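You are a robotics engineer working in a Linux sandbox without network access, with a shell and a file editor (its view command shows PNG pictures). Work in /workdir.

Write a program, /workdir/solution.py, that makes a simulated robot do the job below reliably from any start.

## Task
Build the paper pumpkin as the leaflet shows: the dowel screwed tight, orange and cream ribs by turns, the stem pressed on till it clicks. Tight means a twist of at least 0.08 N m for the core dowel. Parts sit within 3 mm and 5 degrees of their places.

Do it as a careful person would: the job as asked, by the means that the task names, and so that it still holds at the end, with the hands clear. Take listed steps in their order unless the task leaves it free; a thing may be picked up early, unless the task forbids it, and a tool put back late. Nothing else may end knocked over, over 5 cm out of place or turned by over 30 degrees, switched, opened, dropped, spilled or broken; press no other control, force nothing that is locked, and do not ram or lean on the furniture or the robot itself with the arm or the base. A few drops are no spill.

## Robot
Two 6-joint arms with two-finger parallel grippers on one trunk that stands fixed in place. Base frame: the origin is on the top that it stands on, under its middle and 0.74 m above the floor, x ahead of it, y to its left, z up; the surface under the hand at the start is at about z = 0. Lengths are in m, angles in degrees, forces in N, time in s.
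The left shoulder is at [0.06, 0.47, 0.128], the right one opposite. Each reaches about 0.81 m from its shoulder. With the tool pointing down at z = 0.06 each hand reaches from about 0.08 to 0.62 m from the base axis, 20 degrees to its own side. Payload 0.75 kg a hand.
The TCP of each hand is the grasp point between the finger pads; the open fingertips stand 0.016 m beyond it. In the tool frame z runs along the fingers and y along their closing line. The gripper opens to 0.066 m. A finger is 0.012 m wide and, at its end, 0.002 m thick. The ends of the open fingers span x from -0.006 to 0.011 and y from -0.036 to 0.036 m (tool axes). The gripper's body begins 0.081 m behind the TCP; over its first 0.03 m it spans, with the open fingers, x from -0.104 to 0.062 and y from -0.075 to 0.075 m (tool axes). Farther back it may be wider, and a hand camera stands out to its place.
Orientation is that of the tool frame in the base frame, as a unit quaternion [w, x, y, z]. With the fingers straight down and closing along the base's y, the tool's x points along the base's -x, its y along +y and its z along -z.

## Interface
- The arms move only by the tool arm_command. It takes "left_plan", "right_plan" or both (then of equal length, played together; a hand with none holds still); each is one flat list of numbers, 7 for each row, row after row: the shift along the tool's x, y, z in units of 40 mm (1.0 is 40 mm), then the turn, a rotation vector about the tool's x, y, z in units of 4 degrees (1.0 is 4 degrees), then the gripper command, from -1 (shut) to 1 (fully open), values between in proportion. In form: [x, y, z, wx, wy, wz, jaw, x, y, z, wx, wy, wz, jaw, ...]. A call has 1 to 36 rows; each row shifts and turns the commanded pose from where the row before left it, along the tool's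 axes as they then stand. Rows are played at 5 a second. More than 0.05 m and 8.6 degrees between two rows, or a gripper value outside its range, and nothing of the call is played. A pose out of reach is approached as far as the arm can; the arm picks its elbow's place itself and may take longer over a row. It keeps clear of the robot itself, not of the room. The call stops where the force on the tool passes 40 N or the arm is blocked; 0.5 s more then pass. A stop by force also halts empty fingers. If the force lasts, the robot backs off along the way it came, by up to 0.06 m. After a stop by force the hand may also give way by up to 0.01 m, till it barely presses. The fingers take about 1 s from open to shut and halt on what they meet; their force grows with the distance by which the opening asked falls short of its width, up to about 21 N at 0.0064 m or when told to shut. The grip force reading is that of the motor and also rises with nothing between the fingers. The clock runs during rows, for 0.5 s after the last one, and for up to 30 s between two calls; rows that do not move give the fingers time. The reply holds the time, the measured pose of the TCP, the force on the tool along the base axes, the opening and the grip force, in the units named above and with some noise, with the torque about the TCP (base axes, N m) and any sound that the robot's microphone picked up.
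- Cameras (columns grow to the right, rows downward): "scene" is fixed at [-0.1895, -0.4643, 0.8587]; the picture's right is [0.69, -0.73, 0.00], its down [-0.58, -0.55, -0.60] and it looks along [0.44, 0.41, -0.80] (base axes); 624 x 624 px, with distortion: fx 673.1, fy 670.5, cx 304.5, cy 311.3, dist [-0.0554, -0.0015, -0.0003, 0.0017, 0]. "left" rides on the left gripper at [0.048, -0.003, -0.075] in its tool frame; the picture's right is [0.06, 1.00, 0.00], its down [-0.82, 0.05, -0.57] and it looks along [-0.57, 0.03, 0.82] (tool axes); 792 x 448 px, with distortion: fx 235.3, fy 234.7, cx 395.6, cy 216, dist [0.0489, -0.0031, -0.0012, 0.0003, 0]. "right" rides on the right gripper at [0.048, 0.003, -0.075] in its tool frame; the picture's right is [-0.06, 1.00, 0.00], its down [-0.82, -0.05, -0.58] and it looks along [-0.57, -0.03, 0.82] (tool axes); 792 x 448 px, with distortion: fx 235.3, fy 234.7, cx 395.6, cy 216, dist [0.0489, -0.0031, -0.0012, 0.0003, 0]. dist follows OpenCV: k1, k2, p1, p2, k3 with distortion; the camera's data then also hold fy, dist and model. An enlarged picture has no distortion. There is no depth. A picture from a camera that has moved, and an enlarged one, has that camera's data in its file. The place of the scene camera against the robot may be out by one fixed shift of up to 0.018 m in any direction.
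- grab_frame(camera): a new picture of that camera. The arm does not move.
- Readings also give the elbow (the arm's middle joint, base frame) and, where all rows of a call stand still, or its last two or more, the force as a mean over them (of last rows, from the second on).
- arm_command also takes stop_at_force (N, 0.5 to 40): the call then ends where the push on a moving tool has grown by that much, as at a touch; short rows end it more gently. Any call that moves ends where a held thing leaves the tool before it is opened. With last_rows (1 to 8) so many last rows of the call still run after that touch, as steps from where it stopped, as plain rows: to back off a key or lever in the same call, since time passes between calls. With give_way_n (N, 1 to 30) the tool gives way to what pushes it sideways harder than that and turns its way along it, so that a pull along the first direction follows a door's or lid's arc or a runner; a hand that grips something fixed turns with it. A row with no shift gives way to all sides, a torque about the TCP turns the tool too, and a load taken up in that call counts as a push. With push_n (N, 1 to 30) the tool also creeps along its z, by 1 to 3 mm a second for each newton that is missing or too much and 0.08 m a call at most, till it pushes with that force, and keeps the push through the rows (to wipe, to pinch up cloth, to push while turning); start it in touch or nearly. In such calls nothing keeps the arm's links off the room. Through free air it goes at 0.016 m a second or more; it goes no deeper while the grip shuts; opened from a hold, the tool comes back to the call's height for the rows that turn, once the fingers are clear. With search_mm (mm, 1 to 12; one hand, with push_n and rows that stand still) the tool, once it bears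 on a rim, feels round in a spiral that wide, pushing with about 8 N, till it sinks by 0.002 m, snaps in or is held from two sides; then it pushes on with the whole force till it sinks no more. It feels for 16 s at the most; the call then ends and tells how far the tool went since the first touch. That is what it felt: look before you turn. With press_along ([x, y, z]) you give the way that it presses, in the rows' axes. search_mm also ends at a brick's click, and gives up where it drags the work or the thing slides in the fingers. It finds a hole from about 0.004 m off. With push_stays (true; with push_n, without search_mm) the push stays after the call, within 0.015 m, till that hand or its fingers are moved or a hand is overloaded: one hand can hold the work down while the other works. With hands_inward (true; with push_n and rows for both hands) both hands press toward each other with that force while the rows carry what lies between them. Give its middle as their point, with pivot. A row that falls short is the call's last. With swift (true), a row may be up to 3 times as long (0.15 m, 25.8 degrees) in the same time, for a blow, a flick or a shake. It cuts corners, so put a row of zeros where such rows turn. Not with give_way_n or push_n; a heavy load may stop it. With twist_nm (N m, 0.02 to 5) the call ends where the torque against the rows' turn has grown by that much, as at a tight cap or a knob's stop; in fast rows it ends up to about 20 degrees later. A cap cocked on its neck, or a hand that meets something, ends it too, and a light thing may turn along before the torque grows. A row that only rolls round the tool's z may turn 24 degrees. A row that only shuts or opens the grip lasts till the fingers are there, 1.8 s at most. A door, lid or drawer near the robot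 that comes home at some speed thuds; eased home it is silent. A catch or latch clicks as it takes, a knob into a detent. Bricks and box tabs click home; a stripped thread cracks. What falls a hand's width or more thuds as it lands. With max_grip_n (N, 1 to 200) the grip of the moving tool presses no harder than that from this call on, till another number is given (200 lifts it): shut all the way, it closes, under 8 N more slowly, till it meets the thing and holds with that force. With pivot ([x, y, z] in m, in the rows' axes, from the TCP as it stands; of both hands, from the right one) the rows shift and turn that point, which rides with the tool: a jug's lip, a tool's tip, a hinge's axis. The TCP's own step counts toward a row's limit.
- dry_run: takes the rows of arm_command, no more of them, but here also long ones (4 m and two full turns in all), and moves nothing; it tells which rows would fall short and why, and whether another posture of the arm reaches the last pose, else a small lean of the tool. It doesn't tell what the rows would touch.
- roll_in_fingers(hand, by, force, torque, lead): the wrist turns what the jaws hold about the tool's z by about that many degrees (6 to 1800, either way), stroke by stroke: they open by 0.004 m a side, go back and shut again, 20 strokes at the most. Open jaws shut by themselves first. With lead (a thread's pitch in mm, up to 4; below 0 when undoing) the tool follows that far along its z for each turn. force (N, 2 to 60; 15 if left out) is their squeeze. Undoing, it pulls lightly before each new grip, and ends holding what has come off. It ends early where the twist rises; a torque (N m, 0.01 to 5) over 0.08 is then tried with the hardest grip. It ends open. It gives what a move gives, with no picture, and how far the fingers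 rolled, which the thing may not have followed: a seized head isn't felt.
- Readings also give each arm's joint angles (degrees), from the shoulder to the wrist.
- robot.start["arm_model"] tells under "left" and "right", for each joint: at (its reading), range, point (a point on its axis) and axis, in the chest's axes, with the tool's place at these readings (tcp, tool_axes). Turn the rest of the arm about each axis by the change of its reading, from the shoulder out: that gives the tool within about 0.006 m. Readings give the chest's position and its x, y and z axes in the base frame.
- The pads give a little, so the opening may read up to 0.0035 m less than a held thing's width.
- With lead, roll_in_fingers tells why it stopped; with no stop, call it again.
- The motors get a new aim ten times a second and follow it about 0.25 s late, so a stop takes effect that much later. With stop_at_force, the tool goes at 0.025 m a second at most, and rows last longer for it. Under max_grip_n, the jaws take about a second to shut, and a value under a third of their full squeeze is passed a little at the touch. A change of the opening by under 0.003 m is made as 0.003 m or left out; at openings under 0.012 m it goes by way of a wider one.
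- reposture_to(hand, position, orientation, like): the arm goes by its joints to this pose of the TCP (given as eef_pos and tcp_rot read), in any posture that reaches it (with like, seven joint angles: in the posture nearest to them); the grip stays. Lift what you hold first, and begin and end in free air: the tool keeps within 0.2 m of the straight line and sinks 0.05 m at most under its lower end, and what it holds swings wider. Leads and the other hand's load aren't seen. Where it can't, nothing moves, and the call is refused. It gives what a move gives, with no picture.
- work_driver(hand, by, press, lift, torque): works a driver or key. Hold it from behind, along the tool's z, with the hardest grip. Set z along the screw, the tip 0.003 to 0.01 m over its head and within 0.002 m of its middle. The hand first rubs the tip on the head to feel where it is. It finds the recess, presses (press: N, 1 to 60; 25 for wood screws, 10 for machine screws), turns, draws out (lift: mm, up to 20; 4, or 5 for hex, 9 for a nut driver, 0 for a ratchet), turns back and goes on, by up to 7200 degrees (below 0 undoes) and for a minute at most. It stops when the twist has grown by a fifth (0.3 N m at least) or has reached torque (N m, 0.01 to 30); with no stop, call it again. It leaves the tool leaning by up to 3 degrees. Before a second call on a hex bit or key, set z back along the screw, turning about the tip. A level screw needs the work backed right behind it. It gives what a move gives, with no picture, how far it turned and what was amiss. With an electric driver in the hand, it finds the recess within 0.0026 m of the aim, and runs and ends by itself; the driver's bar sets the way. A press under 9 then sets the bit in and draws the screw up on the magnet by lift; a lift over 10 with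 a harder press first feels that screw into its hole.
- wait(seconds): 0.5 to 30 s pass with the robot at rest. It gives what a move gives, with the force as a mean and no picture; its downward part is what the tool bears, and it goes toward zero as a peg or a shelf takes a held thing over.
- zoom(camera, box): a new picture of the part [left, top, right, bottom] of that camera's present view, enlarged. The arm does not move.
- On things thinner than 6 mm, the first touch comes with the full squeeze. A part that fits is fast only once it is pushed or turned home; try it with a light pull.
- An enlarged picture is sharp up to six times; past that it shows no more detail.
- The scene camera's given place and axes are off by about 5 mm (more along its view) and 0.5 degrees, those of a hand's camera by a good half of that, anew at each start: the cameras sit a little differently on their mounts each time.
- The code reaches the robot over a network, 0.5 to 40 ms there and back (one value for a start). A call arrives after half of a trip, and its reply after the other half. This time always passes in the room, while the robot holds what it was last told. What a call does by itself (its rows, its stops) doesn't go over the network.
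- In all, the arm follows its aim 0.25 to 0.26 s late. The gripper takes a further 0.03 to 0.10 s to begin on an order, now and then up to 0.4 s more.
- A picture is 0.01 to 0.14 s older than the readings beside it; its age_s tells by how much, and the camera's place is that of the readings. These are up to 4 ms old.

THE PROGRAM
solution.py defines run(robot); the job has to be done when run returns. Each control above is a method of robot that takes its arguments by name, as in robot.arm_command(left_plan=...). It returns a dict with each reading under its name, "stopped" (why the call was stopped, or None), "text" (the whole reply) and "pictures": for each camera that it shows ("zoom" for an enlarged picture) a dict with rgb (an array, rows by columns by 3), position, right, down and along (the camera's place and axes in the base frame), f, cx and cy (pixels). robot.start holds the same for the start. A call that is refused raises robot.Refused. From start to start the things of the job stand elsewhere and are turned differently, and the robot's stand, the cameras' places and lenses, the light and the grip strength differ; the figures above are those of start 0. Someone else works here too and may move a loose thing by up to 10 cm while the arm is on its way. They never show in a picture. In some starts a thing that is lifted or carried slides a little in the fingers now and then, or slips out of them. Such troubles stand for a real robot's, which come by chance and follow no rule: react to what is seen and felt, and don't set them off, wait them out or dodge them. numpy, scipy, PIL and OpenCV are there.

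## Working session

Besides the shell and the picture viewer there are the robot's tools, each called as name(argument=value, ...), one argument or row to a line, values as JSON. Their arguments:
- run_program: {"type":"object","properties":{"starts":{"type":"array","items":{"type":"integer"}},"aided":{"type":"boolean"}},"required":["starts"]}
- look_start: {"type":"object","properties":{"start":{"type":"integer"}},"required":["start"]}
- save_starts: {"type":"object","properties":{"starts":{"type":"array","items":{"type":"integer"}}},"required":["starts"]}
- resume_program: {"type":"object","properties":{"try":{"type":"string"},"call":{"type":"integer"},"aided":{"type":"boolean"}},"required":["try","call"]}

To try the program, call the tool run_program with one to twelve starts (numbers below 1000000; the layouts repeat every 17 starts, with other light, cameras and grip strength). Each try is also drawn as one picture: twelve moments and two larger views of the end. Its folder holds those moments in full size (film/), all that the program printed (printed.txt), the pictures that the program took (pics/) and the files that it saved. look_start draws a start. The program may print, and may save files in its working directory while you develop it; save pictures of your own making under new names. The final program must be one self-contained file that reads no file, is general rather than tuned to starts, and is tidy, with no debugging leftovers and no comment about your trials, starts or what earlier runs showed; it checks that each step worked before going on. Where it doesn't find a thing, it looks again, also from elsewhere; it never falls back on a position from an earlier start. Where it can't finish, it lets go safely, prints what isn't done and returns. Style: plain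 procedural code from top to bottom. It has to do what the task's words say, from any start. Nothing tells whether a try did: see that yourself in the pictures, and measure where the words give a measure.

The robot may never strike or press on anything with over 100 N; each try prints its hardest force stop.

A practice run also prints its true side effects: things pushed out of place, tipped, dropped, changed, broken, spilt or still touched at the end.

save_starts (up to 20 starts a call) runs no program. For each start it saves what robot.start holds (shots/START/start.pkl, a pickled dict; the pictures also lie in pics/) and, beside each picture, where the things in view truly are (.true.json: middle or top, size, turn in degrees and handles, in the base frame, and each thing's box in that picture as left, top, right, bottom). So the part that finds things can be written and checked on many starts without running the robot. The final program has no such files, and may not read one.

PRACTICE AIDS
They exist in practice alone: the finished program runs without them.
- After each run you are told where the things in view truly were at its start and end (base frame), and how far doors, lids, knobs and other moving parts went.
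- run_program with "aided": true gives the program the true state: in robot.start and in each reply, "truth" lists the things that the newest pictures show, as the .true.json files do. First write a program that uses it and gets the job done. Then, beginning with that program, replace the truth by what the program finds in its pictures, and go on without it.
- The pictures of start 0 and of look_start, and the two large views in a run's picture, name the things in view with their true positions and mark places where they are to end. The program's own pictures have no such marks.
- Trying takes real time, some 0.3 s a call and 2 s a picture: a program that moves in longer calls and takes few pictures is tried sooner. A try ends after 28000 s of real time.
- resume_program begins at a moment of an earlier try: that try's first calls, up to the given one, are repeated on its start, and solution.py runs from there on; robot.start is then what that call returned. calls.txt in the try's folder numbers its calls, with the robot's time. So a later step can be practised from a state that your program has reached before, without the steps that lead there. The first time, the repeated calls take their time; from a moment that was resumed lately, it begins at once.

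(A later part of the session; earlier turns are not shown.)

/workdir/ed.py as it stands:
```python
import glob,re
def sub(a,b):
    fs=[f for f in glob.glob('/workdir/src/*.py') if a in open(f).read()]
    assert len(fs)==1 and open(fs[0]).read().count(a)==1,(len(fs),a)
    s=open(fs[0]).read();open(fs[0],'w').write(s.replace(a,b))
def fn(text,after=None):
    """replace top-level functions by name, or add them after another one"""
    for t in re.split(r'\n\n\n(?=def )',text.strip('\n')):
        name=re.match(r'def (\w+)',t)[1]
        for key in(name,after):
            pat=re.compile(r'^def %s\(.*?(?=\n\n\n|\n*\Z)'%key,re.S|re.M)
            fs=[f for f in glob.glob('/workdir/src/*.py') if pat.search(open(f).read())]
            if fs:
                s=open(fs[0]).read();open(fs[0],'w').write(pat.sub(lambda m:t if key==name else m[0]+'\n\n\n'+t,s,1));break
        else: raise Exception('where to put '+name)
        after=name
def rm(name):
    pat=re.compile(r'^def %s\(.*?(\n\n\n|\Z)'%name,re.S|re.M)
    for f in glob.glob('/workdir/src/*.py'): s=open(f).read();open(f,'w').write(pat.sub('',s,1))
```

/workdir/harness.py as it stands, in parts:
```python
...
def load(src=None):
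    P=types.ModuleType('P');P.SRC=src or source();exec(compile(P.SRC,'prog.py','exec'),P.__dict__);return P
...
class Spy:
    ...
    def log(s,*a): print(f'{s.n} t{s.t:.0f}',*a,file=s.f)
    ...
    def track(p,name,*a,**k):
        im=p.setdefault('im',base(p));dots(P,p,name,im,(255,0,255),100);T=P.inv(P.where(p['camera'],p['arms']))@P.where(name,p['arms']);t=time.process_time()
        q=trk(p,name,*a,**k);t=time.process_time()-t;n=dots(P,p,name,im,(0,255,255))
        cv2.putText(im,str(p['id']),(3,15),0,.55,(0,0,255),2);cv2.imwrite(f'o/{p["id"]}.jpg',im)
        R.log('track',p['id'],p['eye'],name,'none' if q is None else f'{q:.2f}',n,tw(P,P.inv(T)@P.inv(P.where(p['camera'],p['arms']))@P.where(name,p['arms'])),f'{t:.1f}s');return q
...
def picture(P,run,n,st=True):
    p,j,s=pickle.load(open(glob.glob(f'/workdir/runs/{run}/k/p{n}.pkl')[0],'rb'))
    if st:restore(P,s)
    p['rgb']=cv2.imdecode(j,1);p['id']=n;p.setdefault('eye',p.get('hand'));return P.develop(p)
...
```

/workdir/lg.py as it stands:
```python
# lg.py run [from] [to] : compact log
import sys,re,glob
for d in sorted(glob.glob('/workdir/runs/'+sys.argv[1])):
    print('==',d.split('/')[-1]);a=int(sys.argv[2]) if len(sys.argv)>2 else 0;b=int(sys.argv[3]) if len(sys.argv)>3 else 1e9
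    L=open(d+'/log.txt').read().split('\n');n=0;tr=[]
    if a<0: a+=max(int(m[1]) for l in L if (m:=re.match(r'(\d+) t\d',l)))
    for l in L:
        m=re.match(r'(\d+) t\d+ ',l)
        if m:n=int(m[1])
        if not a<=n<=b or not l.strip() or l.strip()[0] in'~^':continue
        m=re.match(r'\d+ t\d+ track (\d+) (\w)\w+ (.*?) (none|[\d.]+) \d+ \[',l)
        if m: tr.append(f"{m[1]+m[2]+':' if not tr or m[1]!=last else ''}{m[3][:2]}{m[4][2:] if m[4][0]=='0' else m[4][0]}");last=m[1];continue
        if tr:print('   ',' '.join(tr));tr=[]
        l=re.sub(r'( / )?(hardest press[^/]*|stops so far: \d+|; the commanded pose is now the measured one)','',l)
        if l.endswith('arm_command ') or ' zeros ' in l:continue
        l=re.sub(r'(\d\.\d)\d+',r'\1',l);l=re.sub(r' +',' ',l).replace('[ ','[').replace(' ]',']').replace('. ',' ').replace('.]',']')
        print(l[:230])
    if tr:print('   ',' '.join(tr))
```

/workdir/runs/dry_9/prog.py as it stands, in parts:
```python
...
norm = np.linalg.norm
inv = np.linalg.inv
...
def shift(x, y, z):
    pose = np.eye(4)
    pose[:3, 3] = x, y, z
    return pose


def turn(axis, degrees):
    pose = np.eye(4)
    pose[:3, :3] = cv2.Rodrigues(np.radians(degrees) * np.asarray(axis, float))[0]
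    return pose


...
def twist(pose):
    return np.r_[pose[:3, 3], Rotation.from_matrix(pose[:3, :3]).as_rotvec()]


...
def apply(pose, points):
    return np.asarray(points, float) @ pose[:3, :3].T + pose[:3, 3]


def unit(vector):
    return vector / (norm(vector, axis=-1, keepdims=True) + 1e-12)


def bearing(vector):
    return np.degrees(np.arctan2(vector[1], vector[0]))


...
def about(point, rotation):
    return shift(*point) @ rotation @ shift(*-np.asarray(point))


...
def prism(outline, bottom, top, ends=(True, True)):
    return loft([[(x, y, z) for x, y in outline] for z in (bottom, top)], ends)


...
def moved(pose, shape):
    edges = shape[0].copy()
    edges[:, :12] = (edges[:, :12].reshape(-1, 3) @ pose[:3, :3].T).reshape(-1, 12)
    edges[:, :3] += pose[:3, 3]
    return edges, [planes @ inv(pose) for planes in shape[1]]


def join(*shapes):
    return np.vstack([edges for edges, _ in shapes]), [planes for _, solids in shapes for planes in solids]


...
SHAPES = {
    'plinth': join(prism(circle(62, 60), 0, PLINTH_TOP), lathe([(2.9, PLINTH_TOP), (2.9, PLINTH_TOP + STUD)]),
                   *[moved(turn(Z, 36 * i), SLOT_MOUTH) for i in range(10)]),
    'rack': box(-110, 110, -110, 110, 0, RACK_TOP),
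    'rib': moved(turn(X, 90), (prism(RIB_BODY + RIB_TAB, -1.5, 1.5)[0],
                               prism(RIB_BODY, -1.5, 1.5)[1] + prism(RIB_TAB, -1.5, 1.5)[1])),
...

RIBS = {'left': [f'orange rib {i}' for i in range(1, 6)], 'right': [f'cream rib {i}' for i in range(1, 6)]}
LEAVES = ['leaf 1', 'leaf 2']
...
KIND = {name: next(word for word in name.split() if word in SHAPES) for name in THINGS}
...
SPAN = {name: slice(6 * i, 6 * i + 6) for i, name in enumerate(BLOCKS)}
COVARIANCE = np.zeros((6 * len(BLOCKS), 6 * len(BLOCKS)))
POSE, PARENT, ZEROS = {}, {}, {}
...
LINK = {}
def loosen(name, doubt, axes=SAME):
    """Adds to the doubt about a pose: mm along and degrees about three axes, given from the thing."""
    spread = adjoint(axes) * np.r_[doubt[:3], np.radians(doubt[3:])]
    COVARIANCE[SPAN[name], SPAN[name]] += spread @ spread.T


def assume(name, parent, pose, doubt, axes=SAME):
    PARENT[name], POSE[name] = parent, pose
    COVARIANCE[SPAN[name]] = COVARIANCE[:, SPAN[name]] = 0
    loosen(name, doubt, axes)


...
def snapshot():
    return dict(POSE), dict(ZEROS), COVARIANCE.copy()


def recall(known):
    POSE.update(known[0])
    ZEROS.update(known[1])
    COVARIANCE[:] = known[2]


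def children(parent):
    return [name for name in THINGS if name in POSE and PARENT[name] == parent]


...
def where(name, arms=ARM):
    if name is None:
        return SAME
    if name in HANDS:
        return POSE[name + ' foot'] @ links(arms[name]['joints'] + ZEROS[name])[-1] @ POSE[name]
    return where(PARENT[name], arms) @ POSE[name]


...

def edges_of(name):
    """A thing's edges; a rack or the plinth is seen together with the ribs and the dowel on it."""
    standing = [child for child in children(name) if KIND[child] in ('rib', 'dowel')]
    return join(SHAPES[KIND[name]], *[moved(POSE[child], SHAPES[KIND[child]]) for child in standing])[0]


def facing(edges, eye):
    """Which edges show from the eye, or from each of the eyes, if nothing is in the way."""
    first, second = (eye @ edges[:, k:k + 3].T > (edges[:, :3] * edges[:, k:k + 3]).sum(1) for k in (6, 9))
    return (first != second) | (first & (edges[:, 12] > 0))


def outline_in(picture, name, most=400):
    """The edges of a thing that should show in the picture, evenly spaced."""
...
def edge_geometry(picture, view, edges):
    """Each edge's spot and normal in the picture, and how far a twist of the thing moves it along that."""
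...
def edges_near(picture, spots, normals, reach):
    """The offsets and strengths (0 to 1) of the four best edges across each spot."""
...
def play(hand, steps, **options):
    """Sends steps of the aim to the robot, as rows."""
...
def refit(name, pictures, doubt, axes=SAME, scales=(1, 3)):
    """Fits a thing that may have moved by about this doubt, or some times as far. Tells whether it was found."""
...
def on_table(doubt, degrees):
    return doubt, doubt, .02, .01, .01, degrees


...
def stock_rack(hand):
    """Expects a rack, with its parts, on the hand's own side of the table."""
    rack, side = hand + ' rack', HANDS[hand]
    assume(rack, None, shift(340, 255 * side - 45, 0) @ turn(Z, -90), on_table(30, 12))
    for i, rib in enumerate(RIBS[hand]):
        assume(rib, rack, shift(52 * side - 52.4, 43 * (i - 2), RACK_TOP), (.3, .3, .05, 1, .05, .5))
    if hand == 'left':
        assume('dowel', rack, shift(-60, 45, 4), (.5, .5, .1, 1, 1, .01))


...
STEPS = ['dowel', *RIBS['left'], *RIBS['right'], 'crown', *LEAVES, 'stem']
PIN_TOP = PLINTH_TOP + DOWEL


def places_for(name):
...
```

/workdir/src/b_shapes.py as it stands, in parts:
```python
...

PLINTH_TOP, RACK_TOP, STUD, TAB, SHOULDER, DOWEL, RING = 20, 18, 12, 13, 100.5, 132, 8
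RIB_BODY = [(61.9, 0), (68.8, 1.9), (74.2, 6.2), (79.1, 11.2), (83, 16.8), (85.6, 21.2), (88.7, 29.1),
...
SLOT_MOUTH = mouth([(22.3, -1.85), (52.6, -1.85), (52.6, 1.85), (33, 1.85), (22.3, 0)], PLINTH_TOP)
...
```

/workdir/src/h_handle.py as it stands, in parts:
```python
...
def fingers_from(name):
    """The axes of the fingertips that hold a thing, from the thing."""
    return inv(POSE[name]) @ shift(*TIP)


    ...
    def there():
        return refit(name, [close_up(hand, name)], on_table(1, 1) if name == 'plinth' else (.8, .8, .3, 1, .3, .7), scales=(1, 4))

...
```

View /workdir/v/a.png

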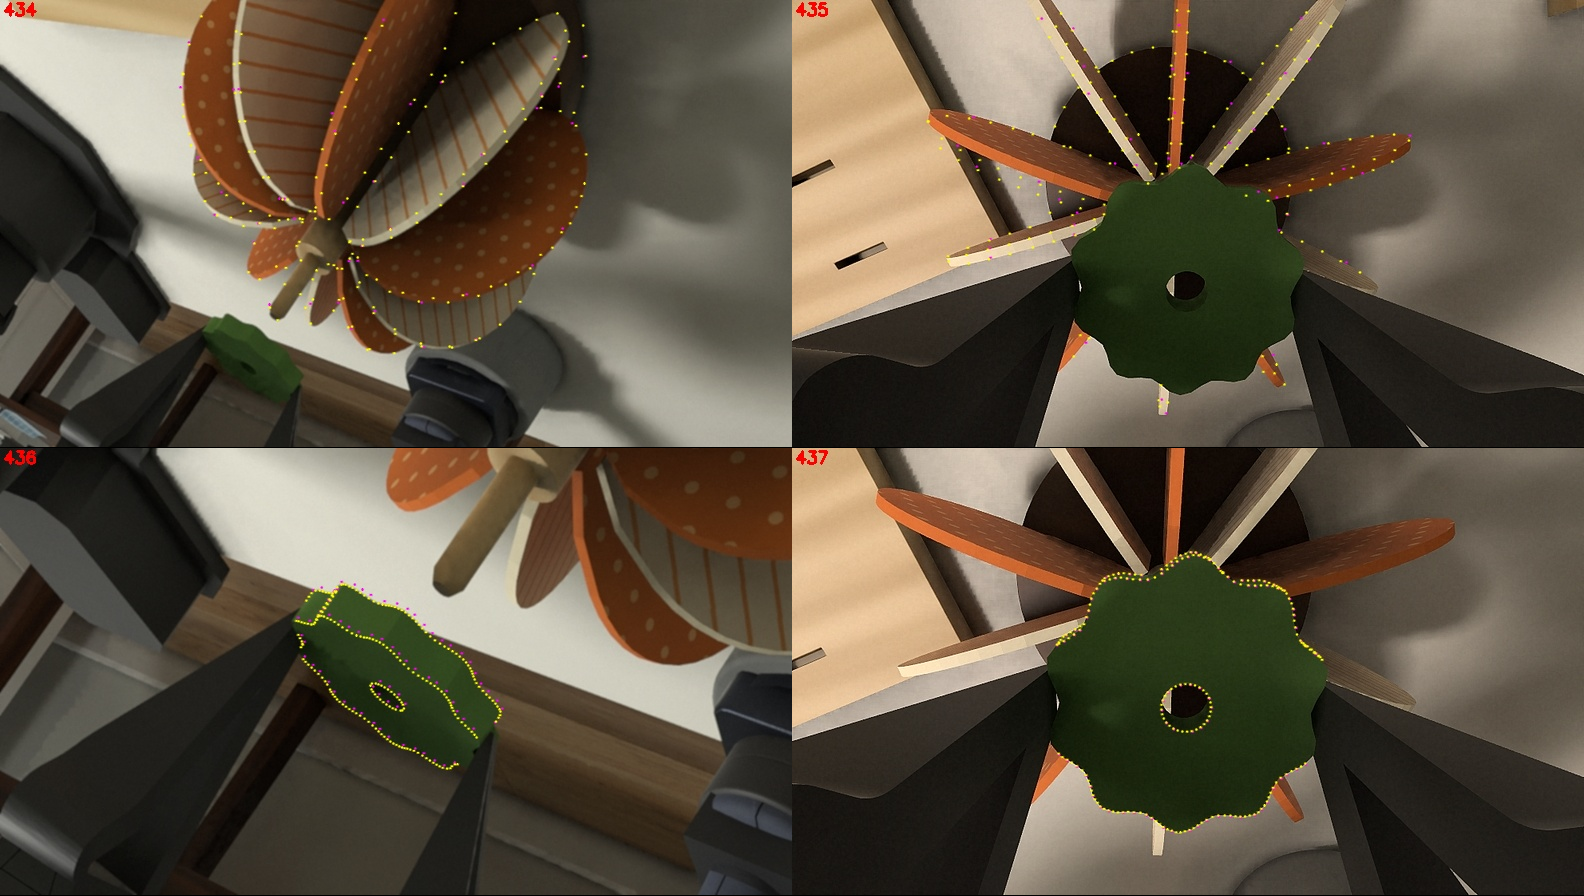

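```bash
cd /workdir && cat > st2.py <<'EOF'
import sys,glob,re,numpy as np
for d in sorted(glob.glob('/workdir/runs/'+sys.argv[1])):
    out=[]
    for l in open(d+'/log.txt'):
        if (x:=re.match(r'\d+ t\d+ plan (\w\w)',l)):n=x[1]
        if (x:=re.match(r'\d+ t\d+ seat \[(.*?)\]',l)):out.append(n[0]+','.join(f'{float(v)*10:.0f}' for v in x[1].split()))
    print(d.split('_')[-1],' '.join(out))
EOF
python3 st2.py '039*'; for s in 2 5 9; do python3 lg.py 039_start$s | grep RESULT | cut -d' ' -f4- | tr '\n' ' ' | sed 's/ True//g;s/orange rib/o/g;s/cream rib/c/g'; echo; done; python3 lg.py 039_start5 90 160
```

```text
start0 d2,2,5 o-8,15,12 o-1,2,2 o-2,4,-0 o-3,0,2 o-11,-7,6 c9,1,3 c4,1,-3 c1,4,-4
start10 d-2,5,4 o-6,21,12 o3,-4,1 o-2,-9,6 o9,5,0 o7,1,2 c17,3,3 c6,4,-1 c3,1,-3 c-0,-4,-0 c4,2,2 l4,-6,-2 l1,6,-1 s6,-3,10
start19 d1,-0,3 o5,-1,2 o5,-1,5 o7,-3,1 o5,-1,-0 o5,-1,3 c-15,8,1 c6,-1,-2 c8,-6,-1 c73,10,-28 c-1,-0,-4 l4,9,-42 l-4,1,-36 s1,-4,12
start2 d2,1,3 o1,4,2 o3,-1,4 o3,2,1 o14,1,0 o2,-3,1 c9,-13,-1 c5,-0,-2 c12,3,-0 c10,3,0 c-1,-1,-0 l14,-2,-37 l7,3,-57
start4 d0,0,3 o-2,0,6 o8,4,1 o3,-4,1 o10,-4,2 o-3,1,3 c54,-1,1 c6,1,0 c2,-5,0
start5 d-1,1,3 o2,1,9 o-2,-3,1 o4,-2,2 o12,2,-1 o7,-1,0 c16,-4,4 c1,-1,-3 c5,4,-3 c1,-2,-2 c12,2,2 c-21,-1,-4 l6,3,-5 l3,6,-2 s-0,2,20
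start7 d0,-2,2 o3,-0,1 o10,-8,2 o7,-2,4 o5,-3,4 o12,-4,3 c13,-9,0 c11,1,0 c10,3,-1 c12,-5,-1 c4,-2,4 c5,20,2 l6,14,-2 l2,-7,-0 s4,4,14
start9 d-1,5,5 o-2,-0,3 o9,5,19 o3,2,-2 o-3,-1,4 o2,0,-0 c14,2,-0 c8,-3,-0 c11,-3,4 c7,1,-1 c11,-2,2 c1,-18,-3 l1,13,0
dowel [0.1 0.0 -2.6 0.0 -0.0 119.9] o 1 [-0.1 0.3 0.1 0.1 -0.0 0.1] o 2 [0.1 -0.0 0.0 0.0 -0.2 0.1] o 3 [0.1 0.0 -0.1 -0 -0.1 0.0] o 4 [1.5 0.0 -0.5 -2.6 -0.9 0.1] o 5 [0.0 -0.2 -0.1 -0.1 -0.3 -0.0] c 1 [0.5 0.0 -0.1 0.0 -0.1 0.0] c 2 [0.7 -0.0 -0.1 0.2 -0.3 0.0] c 3 [-0.2 0.3 -0.0 0.0 -0.0 -0.1] c 4 [0.9 0.1 -0.6 -0.0 -0.7 0.0] c 5 [0.5 -0.3 -0.3 3.2 -0.7 -0.1] leaf 1 [0.5 -0.3 -7.0 -0.4 6.1 0.0] leaf 2 [-0.4 0.0 -6.5 -3.3 5.4 0.3] 
dowel [-0.0 0.0 -2.6 0.0 -0 135.0] o 1 [-0.0 0.6 0.6 0.3 0.0 -0.3] o 2 [-0.3 -0.4 0.4 3.1 0.3 0.0] o 3 [0.3 0.1 0.0 -2.2 -0.0 -0.2] o 4 [1.3 0.3 -1 0.0 -1.0 0.0] o 5 [0.4 0.1 -0.5 0.0 -0.3 0.0] c 1 [1.0 -0.3 -0.5 2.9 -0.7 -0] c 2 [0.1 -0.2 -0.4 0.0 -0.4 0.0] c 3 [0.4 0.1 -0.8 0.0 -0.5 0.2] c 4 [0.3 -0.4 -0.7 -0.2 -0.4 -0.2] c 5 [1.1 0.4 -0.8 -0.2 -0.7 0.2] crown [-1.9 -0.4 -0.6 -0.1 -0.0 0.1] leaf 1 [0.5 0.4 0.8 -0.3 6.0 -0.3] leaf 2 [-0.4 0.2 1.0 0.5 6.8 -3.9] stem [1.5 -0.7 -0.2 -1.5 -2.4 -1.2] 
dowel [-0.1 0.0 -2.6 0.0 0.0 119.4] o 1 [-0.3 0.1 0.3 -0.0 0.1 0.4] o 2 [1.2 0.5 -0.5 -3.0 -1.0 0.1] o 3 [0.4 0.1 -0.3 0.0 -0.2 -0.1] o 4 [-0.3 0.1 0.1 0.2 0.1 -0.2] o 5 [0.3 -0.0 -0.2 -0.0 -0.0 0.2] c 1 [1.4 0.2 -0.5 0.2 -0.8 -0.0] c 2 [0.8 0.5 -0.4 0.2 -0.4 0.1] c 3 [0.5 -0.1 -0.2 -0.1 -0.5 0.0] c 4 [1.2 1.8 -0.7 0.7 -1.0 0.1] c 5 [1.5 -0.3 -1.4 -0.0 -1.2 0.2] crown [0.7 -1.5 -0.5 0.3 -0.0 -0.2] leaf 1 [-0.3 1.4 1.4 0.9 6.8 2.3] 
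== 039_start5
    95r:pl93
95 t159 plan dowel left [1.9 -1.1 94 46.5 173.8 0] [-36 8 105 1 66 84]
    97l:do85 99l:do89
100 t166 miss [-2.2 1.2 -2.0]
102 t169 miss [-1.5 0.6 0.0]
103 t170 taken dowel 16.6 [1.7 -0.1 -0.1 -0.1 0.2 -0.1]
104 t172 MARK held dowel
    107r:pl95 108l:pl94 107r:do98 108l:do95 110r:pl96 111l:pl90 110r:do1 111l:do89
113 t184 in [-0.1 -0.1 14.2] [-0.5 -0.5 2.7] [1 -6.2 3.9]
    115r:pl98 116l:pl90 115r:do96 116l:do92
116 t185 seat [-0.0 0.1 0.3] [0.1 0.0 -0.1] [-0.1 -0.9 7.1]
116 t185 MARK in dowel
    118r:pl94 119l:pl85 118r:do97 119l:do93
119 t187 stroke 0 [0.0 -0.0 23.2 -0.0 -0.0 0] [214.1 -5.3 0.0 | yaw -1.3 tilt 0.0]
    126r:pl92 127l:pl89 126r:do98 127l:do91
127 t208 stroke 1 [0.1 -0.0 22.4 0.0 0.0 0] [211.6 -4.7 0.0 | yaw -5.3 tilt 0.0]
    135r:pl97 136l:pl90 135r:do95 136l:do92
136 t231 stroke 2 [0.1 -0.0 21.7 0.0 0.0 0] [209.9 0.2 0.0 | yaw -3.8 tilt 0.0]
    144r:pl94 145l:pl93 144r:do94 145l:do92
145 t257 stroke 3 [0.1 -0.0 20.9 0.0 -0.0 -0] [209.9 5.4 -0.0 | yaw -14.0 tilt 0.0]
150 t278 TEXT arm_command stopped in row 27 (left hand): the torque grew by the amount asked
150 t278 stop at 33.6 [0.0 -0.0 -0.1] [0.8 -4.6 2]
151 t280 torque [-24 -12 13] [1 -4.4 7]
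151 t280 MARK screwed
    154r:pl95 155l:pl87 154r:do96 155l:do87
155 t284 RESULT dowel True [-0.0 0.0 -2.6 0.0 -0 135.0]
155 t284 MARK done dowel
155 t284 plan orange rib 1 left [46.7 -0 94 0 180 0] [-61 5 106 1 67 28]
    157l:or97 159l:or97
160 t290 miss [0.6 -1.4 -1.2]
```

```bash
cd /workdir && cat > an27.py <<'EOF'
from harness import *
import re
P=load();P.LINK['robot']=None;acc=[]
for s in(0,2,4,5,7,9,10,19):
    run=f'039_start{s}';ids=[]
    for l in open(f'runs/{run}/log.txt'):
        if (m:=re.match(r'\d+ t\d+ track (\d+) right (orange rib [1234]) ',l)) and (int(m[1]),m[2]) not in ids: ids.append((int(m[1]),m[2]))
    for n,name in ids:
        p=picture(P,run,n);P.loosen(name,(2,1,2,1,2,1));q=P.track(p,name,.6)
        view=P.inv(P.where(p['camera'],p['arms']))@P.where(name,p['arms']);eye=P.unit(P.inv(view)[:3,3]-[50,0,50])
        if not q or q<.75 or abs(eye[1])<.5: continue
        E=P.outline_in(p,name,900);sp,no,rows=P.edge_geometry(p,view,E);off,st=P.edges_near(p,sp,no,3)
        N=np.where(abs(E[:,7:8])<.5,E[:,6:9],E[:,9:12]);k=(rows[:,:3]*N).sum(1)
        e=P.inv(view)[:3,3];f1,f2=((e-E[:,:3])*E[:,6:9]).sum(1)>0,((e-E[:,:3])*E[:,9:12]).sum(1)>0
        ok=(st[:,0]>.5)&(abs(E[:,4])<.1)&(abs(k)>1)&(f1!=f2)&(abs(off[:,0])<2)
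        acc.append(np.c_[E[ok][:,[0,2]],off[ok,0]/k[ok]])
A=np.vstack(acc);print(len(acc),len(A));O=np.array(P.RIB_BODY+P.RIB_TAB)
for a,b in zip(O,np.roll(O,-1,0)):
    t=(A[:,:2]-a)@(b-a)/((b-a)@(b-a));m=(t>0)&(t<1)&(P.norm(A[:,:2]-a-t[:,None]*(b-a),axis=1)<.01)
    print(a,m.sum(),[round(float(np.median(A[m&(t>u)&(t<u+.34),2])),2) if (m&(t>u)&(t<u+.34)).sum()>3 else None for u in(0,.33,.66)])
EOF
python3 an27.py
```

```text
116 21512
[61.9  0. ] 557 [-0.07, -0.09, -0.15]
[68.8  1.9] 545 [-0.1, -0.03, -0.03]
[74.2  6.2] 548 [-0.04, -0.04, -0.06]
[79.1 11.2] 520 [-0.07, -0.02, 0.0]
[83.  16.8] 409 [-0.01, -0.05, -0.11]
[85.6 21.2] 673 [0.0, 0.06, 0.04]
[88.7 29.1] 677 [0.08, 0.08, 0.04]
[90.8 37.1] 685 [0.02, 0.05, 0.03]
[91.7 45.3] 547 [-0.03, -0.03, -0.05]
[91.7 51.7] 554 [-0.05, -0.04, -0.03]
[90.9 58.1] 706 [0.01, -0.01, -0.06]
[89.1 66. ] 709 [-0.06, -0.01, 0.01]
[86.1 73.4] 569 [-0.03, -0.07, -0.09]
[83.1 79.1] 568 [-0.09, -0.1, -0.1]
[79.4 84.3] 744 [-0.04, -0.0, -0.02]
[73.8 90.1] 593 [-0.05, -0.07, -0.08]
[68.7 94.1] 595 [-0.1, -0.12, -0.16]
[63.  97.3] 452 [-0.11, -0.05, 0.05]
[56.9 99.5] 204 [0.12, 0.09, 0.1]
[ 51.  100.7] 166 [0.12, 0.15, 0.15]
[ 44. 101.] 160 [0.1, 0.01, -0.12]
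[ 37.1 100.3] 168 [-0.34, -0.47, -0.57]
[30.2 98.7] 338 [-0.6, -0.47, -0.33]
[24.2 96.3] 1089 [-0.1, -0.07, -0.08]
[13.2 88.2] 5719 [0.03, -0.02, -0.07]
[13.2  0. ] 538 [-0.21, -0.15, -0.1]
[23.  0.] 356 [0.39, 0.37, 0.24]
[ 23. -13.] 988 [0.21, 0.24, 0.25]
[ 52. -13.] 390 [-0.24, -0.2, -0.22]
[52.  0.] 745 [-0.09, -0.07, -0.07]
```

```bash
cd /workdir && cat > an28.py <<'EOF'
from harness import *
import re
P=load();P.LINK['robot']=None;D=[]
for s in(0,2,4,5,7,9,10,19):
    run=f'039_start{s}';ids=[]
    for l in open(f'runs/{run}/log.txt'):
        if (m:=re.match(r'\d+ t\d+ track (\d+) right (orange rib [123]) ',l)) and (int(m[1]),m[2]) not in ids: ids.append((int(m[1]),m[2]))
    for n,name in ids:
        p=picture(P,run,n);view=P.inv(P.where(p['camera'],p['arms']))@P.where(name,p['arms'])
        if abs(P.unit(P.inv(view)[:3,3]-[50,0,50])[1])>.5:D.append((run,n,name))
O=np.array(P.RIB_BODY+P.RIB_TAB,float)
def setshape():
    L=[tuple(o) for o in O];P.SHAPES['rib']=P.moved(P.turn(P.X,90),(P.prism(L,-1.5,1.5)[0],P.prism(L[:-4],-1.5,1.5)[1]+P.prism(L[-4:],-1.5,1.5)[1]))
for it in range(7):
    setshape();acc=[]
    for run,n,name in D:
        p=picture(P,run,n);P.loosen(name,(3,2,3,2,3,2));q=P.track(p,name,.6,False)
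        if not q or q<.75: continue
        view=P.inv(P.where(p['camera'],p['arms']))@P.where(name,p['arms'])
        E=P.outline_in(p,name,900);sp,no,rows=P.edge_geometry(p,view,E);off,st=P.edges_near(p,sp,no,3)
        N=np.where(abs(E[:,7:8])<.5,E[:,6:9],E[:,9:12]);k=(rows[:,:3]*N).sum(1)
        e=P.inv(view)[:3,3];f1,f2=((e-E[:,:3])*E[:,6:9]).sum(1)>0,((e-E[:,:3])*E[:,9:12]).sum(1)>0
        ok=(st[:,0]>.5)&(abs(E[:,4])<.1)&(abs(k)>1)&(f1!=f2)&(abs(off[:,0])<2)
        acc.append(np.c_[E[ok][:,[0,2]],off[ok,0]/k[ok]])
    A=np.vstack(acc);M=[];r=[];n=len(O)
    for i,(a,b) in enumerate(zip(O,np.roll(O,-1,0))):
        t=(A[:,:2]-a)@(b-a)/((b-a)@(b-a));m=(t>0)&(t<1)&(P.norm(A[:,:2]-a-t[:,None]*(b-a),axis=1)<.01);N=P.unit(b-a)[::-1]*[1,-1]
        for u in(.05,.35,.65):
            k=m&(t>u)&(t<u+.3)
            if k.sum()>3: row=np.zeros((n,2));row[i]=N*(.85-u);row[(i+1)%n]=N*(u+.15);M.append(row.ravel());r.append(np.median(A[k,2]))
    M=np.array(M);d=np.linalg.solve(M.T@M+.15*np.eye(2*n),M.T@r).reshape(-1,2);O+=d;print(it,np.std(r).round(3),end=' ')
print([tuple(o) for o in O.round(2).tolist()])
EOF
python3 an28.py
```

```text
0 0.155 1 0.057 2 0.042 3 0.035 4 0.035 5 0.032 6 0.03 [(61.91, 0.02), (68.87, 2.11), (74.13, 6.2), (79.0, 11.27), (82.92, 16.76), (85.58, 21.48), (88.73, 29.04), (90.76, 37.15), (91.57, 45.18), (91.46, 51.68), (90.7, 58.16), (88.81, 65.9), (85.93, 73.17), (82.75, 78.89), (79.01, 84.16), (73.65, 89.73), (68.44, 93.67), (62.82, 96.77), (56.7, 99.29), (50.84, 100.42), (44.07, 100.74), (37.5, 99.72), (30.53, 97.69), (24.09, 95.75), (13.2, 87.82), (13.35, 0.32), (22.43, 0.24), (22.58, -13.17), (51.53, -13.32), (51.5, 0.12)]
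```

```bash
cd /workdir && python3 lg.py 039_start7 -22 | grep -v -E "plinth \[|None \["; python3 lg.py 039_start19 -12 | grep press; python3 lg.py 039_start10 -28 | grep -v -E "plinth \[|None \[";  python3 - <<'EOF'
import glob,re
a=[];b=[]
for f in glob.glob('/workdir/runs/039*/log.txt'):
    L=[l for l in open(f) if re.match(r'\d+ t\d+ (in|seat|TROUBLE) ',l)]
    for x,y,z in zip(L,L[1:],L[2:]):
        u,v=re.findall(r'\[(.*?)\]',x),re.findall(r'\[(.*?)\]',y)
        if ' in ' in x and ' in ' in y and u[0]==v[0]: (a if ' seat' in z else b).append(u[2].split()[2])
print(a,b)
EOF
```

```text
== 039_start7
    522l:pl80 523r:pl77 524l:st90 525r:st97
527 t775 in [-0.6 -0.0 9.8] [0.5 0.2 4.8] [3.7 17.7 4.6]
    529l:pl83 530r:pl73 531l:st96 532r:st1
532 t776 seat [0.3 0.4 1.3] [0.0 -0.3 0.1] [3.1 11.9 17.6]
532 t776 MARK in stem
533 t778 press 6 [3.2 14 8.1] [0.9 -0.5 146.2 | yaw -29.6 tilt 0.2]
534 t778 press 10 [4 17.4 11.9] [0.9 -1.1 146.2 | yaw -29.4 tilt 0.3]
535 t780 press 14 [5.6 18.7 14.5] [0.9 -1.3 146.4 | yaw -29.3 tilt 0.7]
536 t780 press 18 [4.3 16.3 15.3] [1.6 -2.3 146.3 | yaw -29.2 tilt 0.9]
537 t782 press 24 [5.8 14.8 19] [3.3 -4.1 145.2 | yaw -29.0 tilt 1.0]
    540l:pl80 541r:pl75 542l:st88 543r:st60 st48 542l:st88 st97 543r:st92
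543 t784 RESULT stem True [0.2 0 1.5 -0.4 -0.7 0.0]
543 t784 MARK done stem
584 t852 press 6 [3 9.9 14.5] [0.3 -0.2 145.7 | yaw 30.0 tilt 0.2]
585 t853 press 10 [4.2 16.1 11.4] [0.3 -0.7 145.8 | yaw 29.8 tilt 0.4]
586 t854 press 14 [5 15.7 13.4] [0.3 -1.1 145.7 | yaw 29.3 tilt 0.8]
587 t855 press 18 [5.8 18 18] [0.8 -1.6 145.8 | yaw 29.0 tilt 1.3]
588 t856 press 24 [5.5 19.3 22.3] [1.2 -3.6 145.3 | yaw 28.7 tilt 1.3]
== 039_start10
    563l:pl62 564r:pl70 pl70 563l:pl64 pl63 564r:pl70 pl70 563l:pl64 565l:st92 566r:st82
566 t824 slip [-1.6 0.8 -0.4 1.5 0.5 1.1]
    568l:pl63 569r:pl66 pl66 568l:pl63 pl64 569r:pl66 pl66 568l:pl63 570l:st92 571r:st92
573 t830 in [-0.5 1.1 13.5] [0.6 -0.8 3.3] [5.6 17.2 3.3]
    575l:pl68 576r:pl64 pl67 575l:pl68 pl68 576r:pl65 pl66 575l:pl66 577l:st84 578r:st82
578 t831 seat [0.5 -0.2 0.9] [0.9 0.3 0.2] [2.4 5.8 13.3]
578 t831 MARK in stem
579 t834 press 6 [3.5 16.1 8.6] [0.0 -0.8 145.8 | yaw -59.7 tilt 1.5]
580 t835 press 10 [4.9 16.9 11.6] [-0.5 -1.3 145.8 | yaw -59.7 tilt 2.0]
581 t836 press 14 [4.4 17.4 13.7] [-0.8 -2.4 146.2 | yaw -59.7 tilt 2.6]
582 t837 press 18 [5.6 17.9 17.6] [-1.6 -4.7 147.2 | yaw -59.6 tilt 2.9]
583 t838 press 24 [3.6 15.1 20.1] [-2.6 -7.7 147.7 | yaw -59.6 tilt 3.6]
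    586l:pl41 587r:pl46 pl46 586l:pl38 pl39 587r:pl45 pl45 586l:pl39
587 t840 TROUBLE stem the plinth is not where it was [206.1 -5.1 140.3 | yaw -53.7 tilt 3.0]
587 t840 MARK trouble
    590l:pl50
['5.1', '0.4', '2.8', '4.3', '4.4', '3.8', '16.2', '3.9', '5.4', '5.5', '4.3', '2.9', '2.5', '2.9', '15.2'] ['16.8', '15.4', '14.9', '17.', '16.7', '17.4', '17.9', '11.1', '13.8', '15.1', '16.9', '14.7', '6.2', '6.2', '-3.5', '17.', '14.8', '5.', '16.5', '17.5', '12.2', '18.3', '5.6', '13.6', '18.', '10.', '18.7', '15.8', '11.5', '17.', '7.2', '15.4', '4.6', '15.5', '13.9', '16.2', '14.4', '14.5', '15.4', '8.8', '17.7', '10.7', '14.', '16.', '9.3', '12.8', '15.3', '16.3', '17.8', '16.7', '16.3', '6.3', '19.3', '12.', '17.6', '15.2', '16.9', '12.3', '3.7', '16.7', '16.8', '16.7', '14.4', '15.4', '12.9', '16.9', '16.2', '14.']
```

```bash
cd /workdir && for s in 0 2 4 7 9 10 19; do echo "== $s"; python3 lg.py 039_start$s | grep -E "stroke|stop at|torque \[|RESULT dowel|dowel plinth" | sed -E 's/^[0-9]+ t[0-9]+ //; s/stroke (.) \[[^ ]* [^ ]* ([^ ]*) [^]]*\]/s\1 \2/; s/ -?0.0 \| yaw//; s/ tilt 0.[0-9]//' | tr '\n' ';'; echo; done
```

```text
== 0
s0 23.2 [214.8 -0.1 1.6];s1 22.9 [213.5 -1.4 -12.9];s2 22.1 [215.9 -0.9 -18.8];s3 21.3 [213.1 1.6 -25.8];s4 20.6 [210.3 3.9 -27.9];stop at -89.8 [0.2 0.1 -0.1] [1.7 -4.3 2.4];torque [16 6 21] [-0.2 -0.6 6.3];RESULT dowel True [0.0 0.0 -2.7 0.1 -0 135.3];dowel plinth [213.7 -1.1 20.2 | yaw -31.2];
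== 2
s0 23.3 [215.8 -0.1 -15.6];s1 22.5 [215.6 2.0 -13.5];s2 21.7 [211.5 3.9 -18.2];s3 20.9 [209.9 5.5 -19.2];stop at 36.3 [-0.2 -0.1 -0.0] [-3.6 7.6 0.8];torque [-24 -25 18] [-1.4 4.8 3.8];RESULT dowel True [0.1 0.0 -2.6 0.0 -0.0 119.9];dowel plinth [206.3 7.0 20.2 | yaw -24.1];
== 4
s0 23.2 [214.2 -0.2 -1.2];s1 22.5 [211.8 0.6 -3.3];s2 21.7 [211.5 3.1 -1.7];s3 20.9 [212.2 7.0 2.8];stop at 20.5 [0.0 0.2 -0.1] [1.2 -2.3 1.8];torque [-10 -8 14] [-1.6 3.1 3.1];RESULT dowel True [0.0 0.0 -2.6 -0.0 -0.1 119.8];dowel plinth [210.4 13.1 20.3 | yaw -9.1];
== 7
s0 23.0 [214.2 -2.1 -32.9];s1 22.4 [209.0 -0.1 -38.1];s2 21.8 [202.5 2.1 -47.4];s3 21 [198.8 4.3 -51.4];stop at 51.0 [0.2 0.1 -0.0] [1.4 -2.7 0.7];torque [-31 -10 10] [1 1.3 0.6];RESULT dowel True [0.0 -0.1 -2.6 0 -0.0 89.5];dowel plinth [194.4 6.4 20.4 | yaw -34.7];
== 9
s0 23.3 [214.0 -0.1 -15.2];s1 22.5 [213.8 1.2 -15.3];s2 21.8 [214.9 4.6 0.1 | yaw -31.8];s3 21.0 [214.0 7.3 -36.5];stop at 68.2 [0.1 0.1 -0.1] [0.4 -3.4 2.4];torque [-34 -10 15] [-2.3 9.5 0.1];RESULT dowel True [-0.1 0.0 -2.6 0.0 0.0 119.4];dowel plinth [216.8 8.4 20.2 | yaw -48.5];
== 10
s0 23.2 [214.4 -1.6 10.4];s1 22.4 [213.0 0.2 8.6];s2 21.6 [211.5 0.5 8.9];s3 20.8 [211.5 1.4 9.1];stop at 37.8 [0.1 0.1 -0.2] [1.2 -1.4 1.2];torque [-11 -3 14] [-2.8 5.5 4.9];RESULT dowel True [-0.1 -0.0 -2.7 0.1 0.0 149.5];dowel plinth [209.1 3.0 20.2 | yaw 5.2];
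== 19
s0 23.2 [216.7 0.7 -15.5];s1 22.5 [211.4 4.9 -20.8];s2 21.8 [208.9 9.1 -33.4];s3 21.1 [208.0 15.3 -35.6];stop at 56.3 [0.2 0 -0.2] [0.5 -3 4.1];torque [11 0 15] [2.8 -4.6 2.8];RESULT dowel True [0.1 -0.0 -2.5 0.0 0.0 119.9];dowel plinth [206.2 19.0 20.3 | yaw -24.3];
```

```bash
cd /workdir && cp -r src src_old3
cat > /tmp/e.py <<'EOF'
import sys;sys.path.insert(0,'/workdir')
from ed import *
import re
s=open('/workdir/src/b_shapes.py').read()
s=re.sub(r'RIB_BODY = .*?\nSLOT_MOUTH','''RIB_BODY = [(62.4, 0), (69.4, 2), (74.6, 6.1), (79.5, 11.2), (83.4, 16.7), (86.1, 21.4), (89.2, 28.9),
            (91.3, 37), (92.1, 45.1), (92, 51.6), (91.2, 58.1), (89.3, 65.8), (86.4, 73.1), (83.2, 78.8),
            (79.5, 84.1), (74.1, 89.6), (68.9, 93.6), (63.3, 96.7), (57.2, 99.2), (51.3, 100.3), (44.6, 100.6),
            (38, 99.6), (31, 97.7), (24.6, 95.6), (13.7, 87.7), (13.7, 0)]
RIB_TAB = [(23, 0), (23, -TAB), (52, -TAB), (52, 0)]
SLOT_MOUTH''',s,flags=re.S)
s=s.replace("= 20, 18, 12, 13, 100.5, 132, 8","= 20, 18, 12, 13.3, 100.3, 132.3, 8")
open('/workdir/src/b_shapes.py','w').write(s)
sub("52 * side - 52.4","52 * side - 52.9")
fn('''
def edges_of(name):
    """A thing's edges. A rack or the plinth is seen together with what is well known to stand on it."""
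    edges = SHAPES[KIND[name]][0]
    standing = [child for child in children(name) if KIND[child] in ('rib', 'dowel')]
    for child in standing:
        planes = SHAPES[KIND[child]][1][0] @ inv(POSE[child])
        edges = edges[(edges[:, :3] @ planes[:, :3].T + planes[:, 3]).max(1) > 1.2]
    return np.vstack([edges] + [moved(POSE[child], SHAPES[KIND[child]])[0] for child in standing
                                if np.diag(COVARIANCE)[SPAN[child]][3] < np.radians(1.5) ** 2])
''')
fn('''
def mounted(kind):
    return [name for name in children('plinth') if KIND[name] == kind]


def in_its_slot(rib):
    """Expects a rib in the nearest slot, with the play that it has there."""
    slot = shift(0, 0, PLINTH_TOP) @ turn(Z, 36 * round(bearing(POSE[rib][:, 0]) / 36))
    lean = np.clip(np.degrees(twist(inv(slot) @ POSE[rib])[3]), -3, 3)
    assume(rib, 'plinth', slot @ about(TAB_MIDDLE, turn(X, lean)), (.4, .15, .05, 2, .05, .4), shift(*TAB_MIDDLE))


def survey(pictures, doubt):
    """Fits the plinth with all that stands on it, then piece by piece, since the ribs have play."""
    before = snapshot()
    for size in (doubt, 6, 30):
        loosen('plinth', on_table(size, min(size, 8)))
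        for picture in pictures:
            track(picture, 'plinth', .35)
        rough = POSE['plinth']
        recall(before)
        POSE['plinth'] = rough
        loosen('plinth', on_table(min(size, 2), min(size, 2)))
        for rib in mounted('rib'):
            in_its_slot(rib)
        shares = [track(picture, name, .55 if name == 'plinth' else .7)
                  for name in ['plinth'] + mounted('rib') for picture in pictures]
        if np.median([share for share in shares if share is not None] or [0]) > .65:
            return True
        recall(before)
    return False
''','watch')
sub("PIN_TOP = PLINTH_TOP + DOWEL\n","PIN_TOP = PLINTH_TOP + DOWEL\nTAB_MIDDLE = (37.5, 0, -TAB / 2)\n")
EOF
python3 /tmp/e.py; cat > an29.py <<'EOF'
from harness import *
import re
P=load();P.LINK['robot']=None
for s in sys.argv[1:]:
    run=f'039_start{s}';ids=[];out=[];t0=time.process_time()
    for l in open(f'runs/{run}/log.txt'):
        if (m:=re.match(r'\d+ t\d+ plan (.*?) (left|right)',l)):name,hand=m[1],m[2]
        if re.match(r'\d+ t\d+ in ',l):ids=[]
        if (m:=re.match(r'\d+ t\d+ track (\d+) ',l)) and int(m[1]) not in ids: ids.append(int(m[1]))
        if re.match(r'\d+ t\d+ seat',l) or ('plinth is not' in l and len(ids)==2):
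            ps=[picture(P,run,n) for n in ids[::-1]][::-1];sh=[];tr=P.track
            def track(*a):q=tr(*a);sh.append((a[1],q));return q
            P.track=track;ok=P.survey(ps[:2],2);P.track=tr;P.refit(name,ps[-2:],np.multiply(P.SLIP,.4),P.fingers_from(name))
            T=P.inv(P.where('plinth'))@P.where(name);a=36*round(P.bearing(T[:,0])/36);lead=np.array([37.5,0,-13]) if 'rib' in name else np.zeros(3)
            o=P.apply(P.turn(P.Z,-a)@T,lead)-lead;v=[q for n,q in sh[2:] if q is not None]
            out.append(f"{name[0]}{o[0]*10:.0f},{o[1]*10:.0f}({np.median(v)*100:.0f},{min(v)*100:.0f}){'' if ok else '!'}")
    print(s,' '.join(out),round((time.process_time()-t0)/len(out),1))
EOF
python3 an29.py 0 4 5 & python3 an29.py 7 9 10; wait
```

```text
0 d1,2(94,91) o-16,23(93,91) o3,2(88,81) o-0,-4(83,80) o-4,-13(93,90) o-12,-7(91,77) c-0,-0(84,65) c-1,4(89,68) c4,3(89,53) 0.7
4 d1,0(89,81) o-7,7(88,83) o4,5(95,82) o-3,-7(87,15) o8,-5(89,79) o-6,4(89,83) c5,12(83,56) c6,1(85,23) c1,2(85,38) 0.7
5 d-1,1(94,90) o-4,1(94,94) o-4,-5(91,87) o1,-4(89,72) o9,2(86,76) o6,1(86,71) c9,-3(87,74) c-4,3(88,60) c-1,-2(91,83) c-3,-5(90,81) c11,-1(94,59) c4,-4(86,27) l-1,-2(89,61) l2,5(92,63) s-3,-0(91,33) 0.9
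7 d1,0(87,78) o0,3(90,85) o5,-8(90,88) o0,-5(85,71) o-3,-2(90,75) o-1,-5(92,66) c7,-1(90,65) c9,11(88,68) c3,-7(87,81) c4,-5(87,45) c2,-4(90,68) c-1,-3(86,72) l4,-3(92,61) l-3,0(90,67) s4,3(91,56) 0.8
9 d-0,4(92,90) o-7,2(87,80) o7,3(86,75) o-8,-1(89,81) o-6,-5(90,59) o-1,-1(91,87) c10,4(90,75) c5,-4(89,68) c15,-8(89,70) c-4,-3(87,51) c32,-1(89,8) c2,1(88,58) l-0,-5(90,54) l2,0(83,54) 0.8
10 d-1,4(93,90) o-11,26(86,79) o2,-6(82,74) o-5,-13(82,78) o10,6(88,80) o4,-2(91,55) c10,9(90,72) c4,7(85,72) c9,-2(86,65) c4,-6(82,41) c7,-5(92,76) c-4,1(87,59) l2,-3(73,48) l-1,-4(85,38) s1,-2(79,62) 0.9
```

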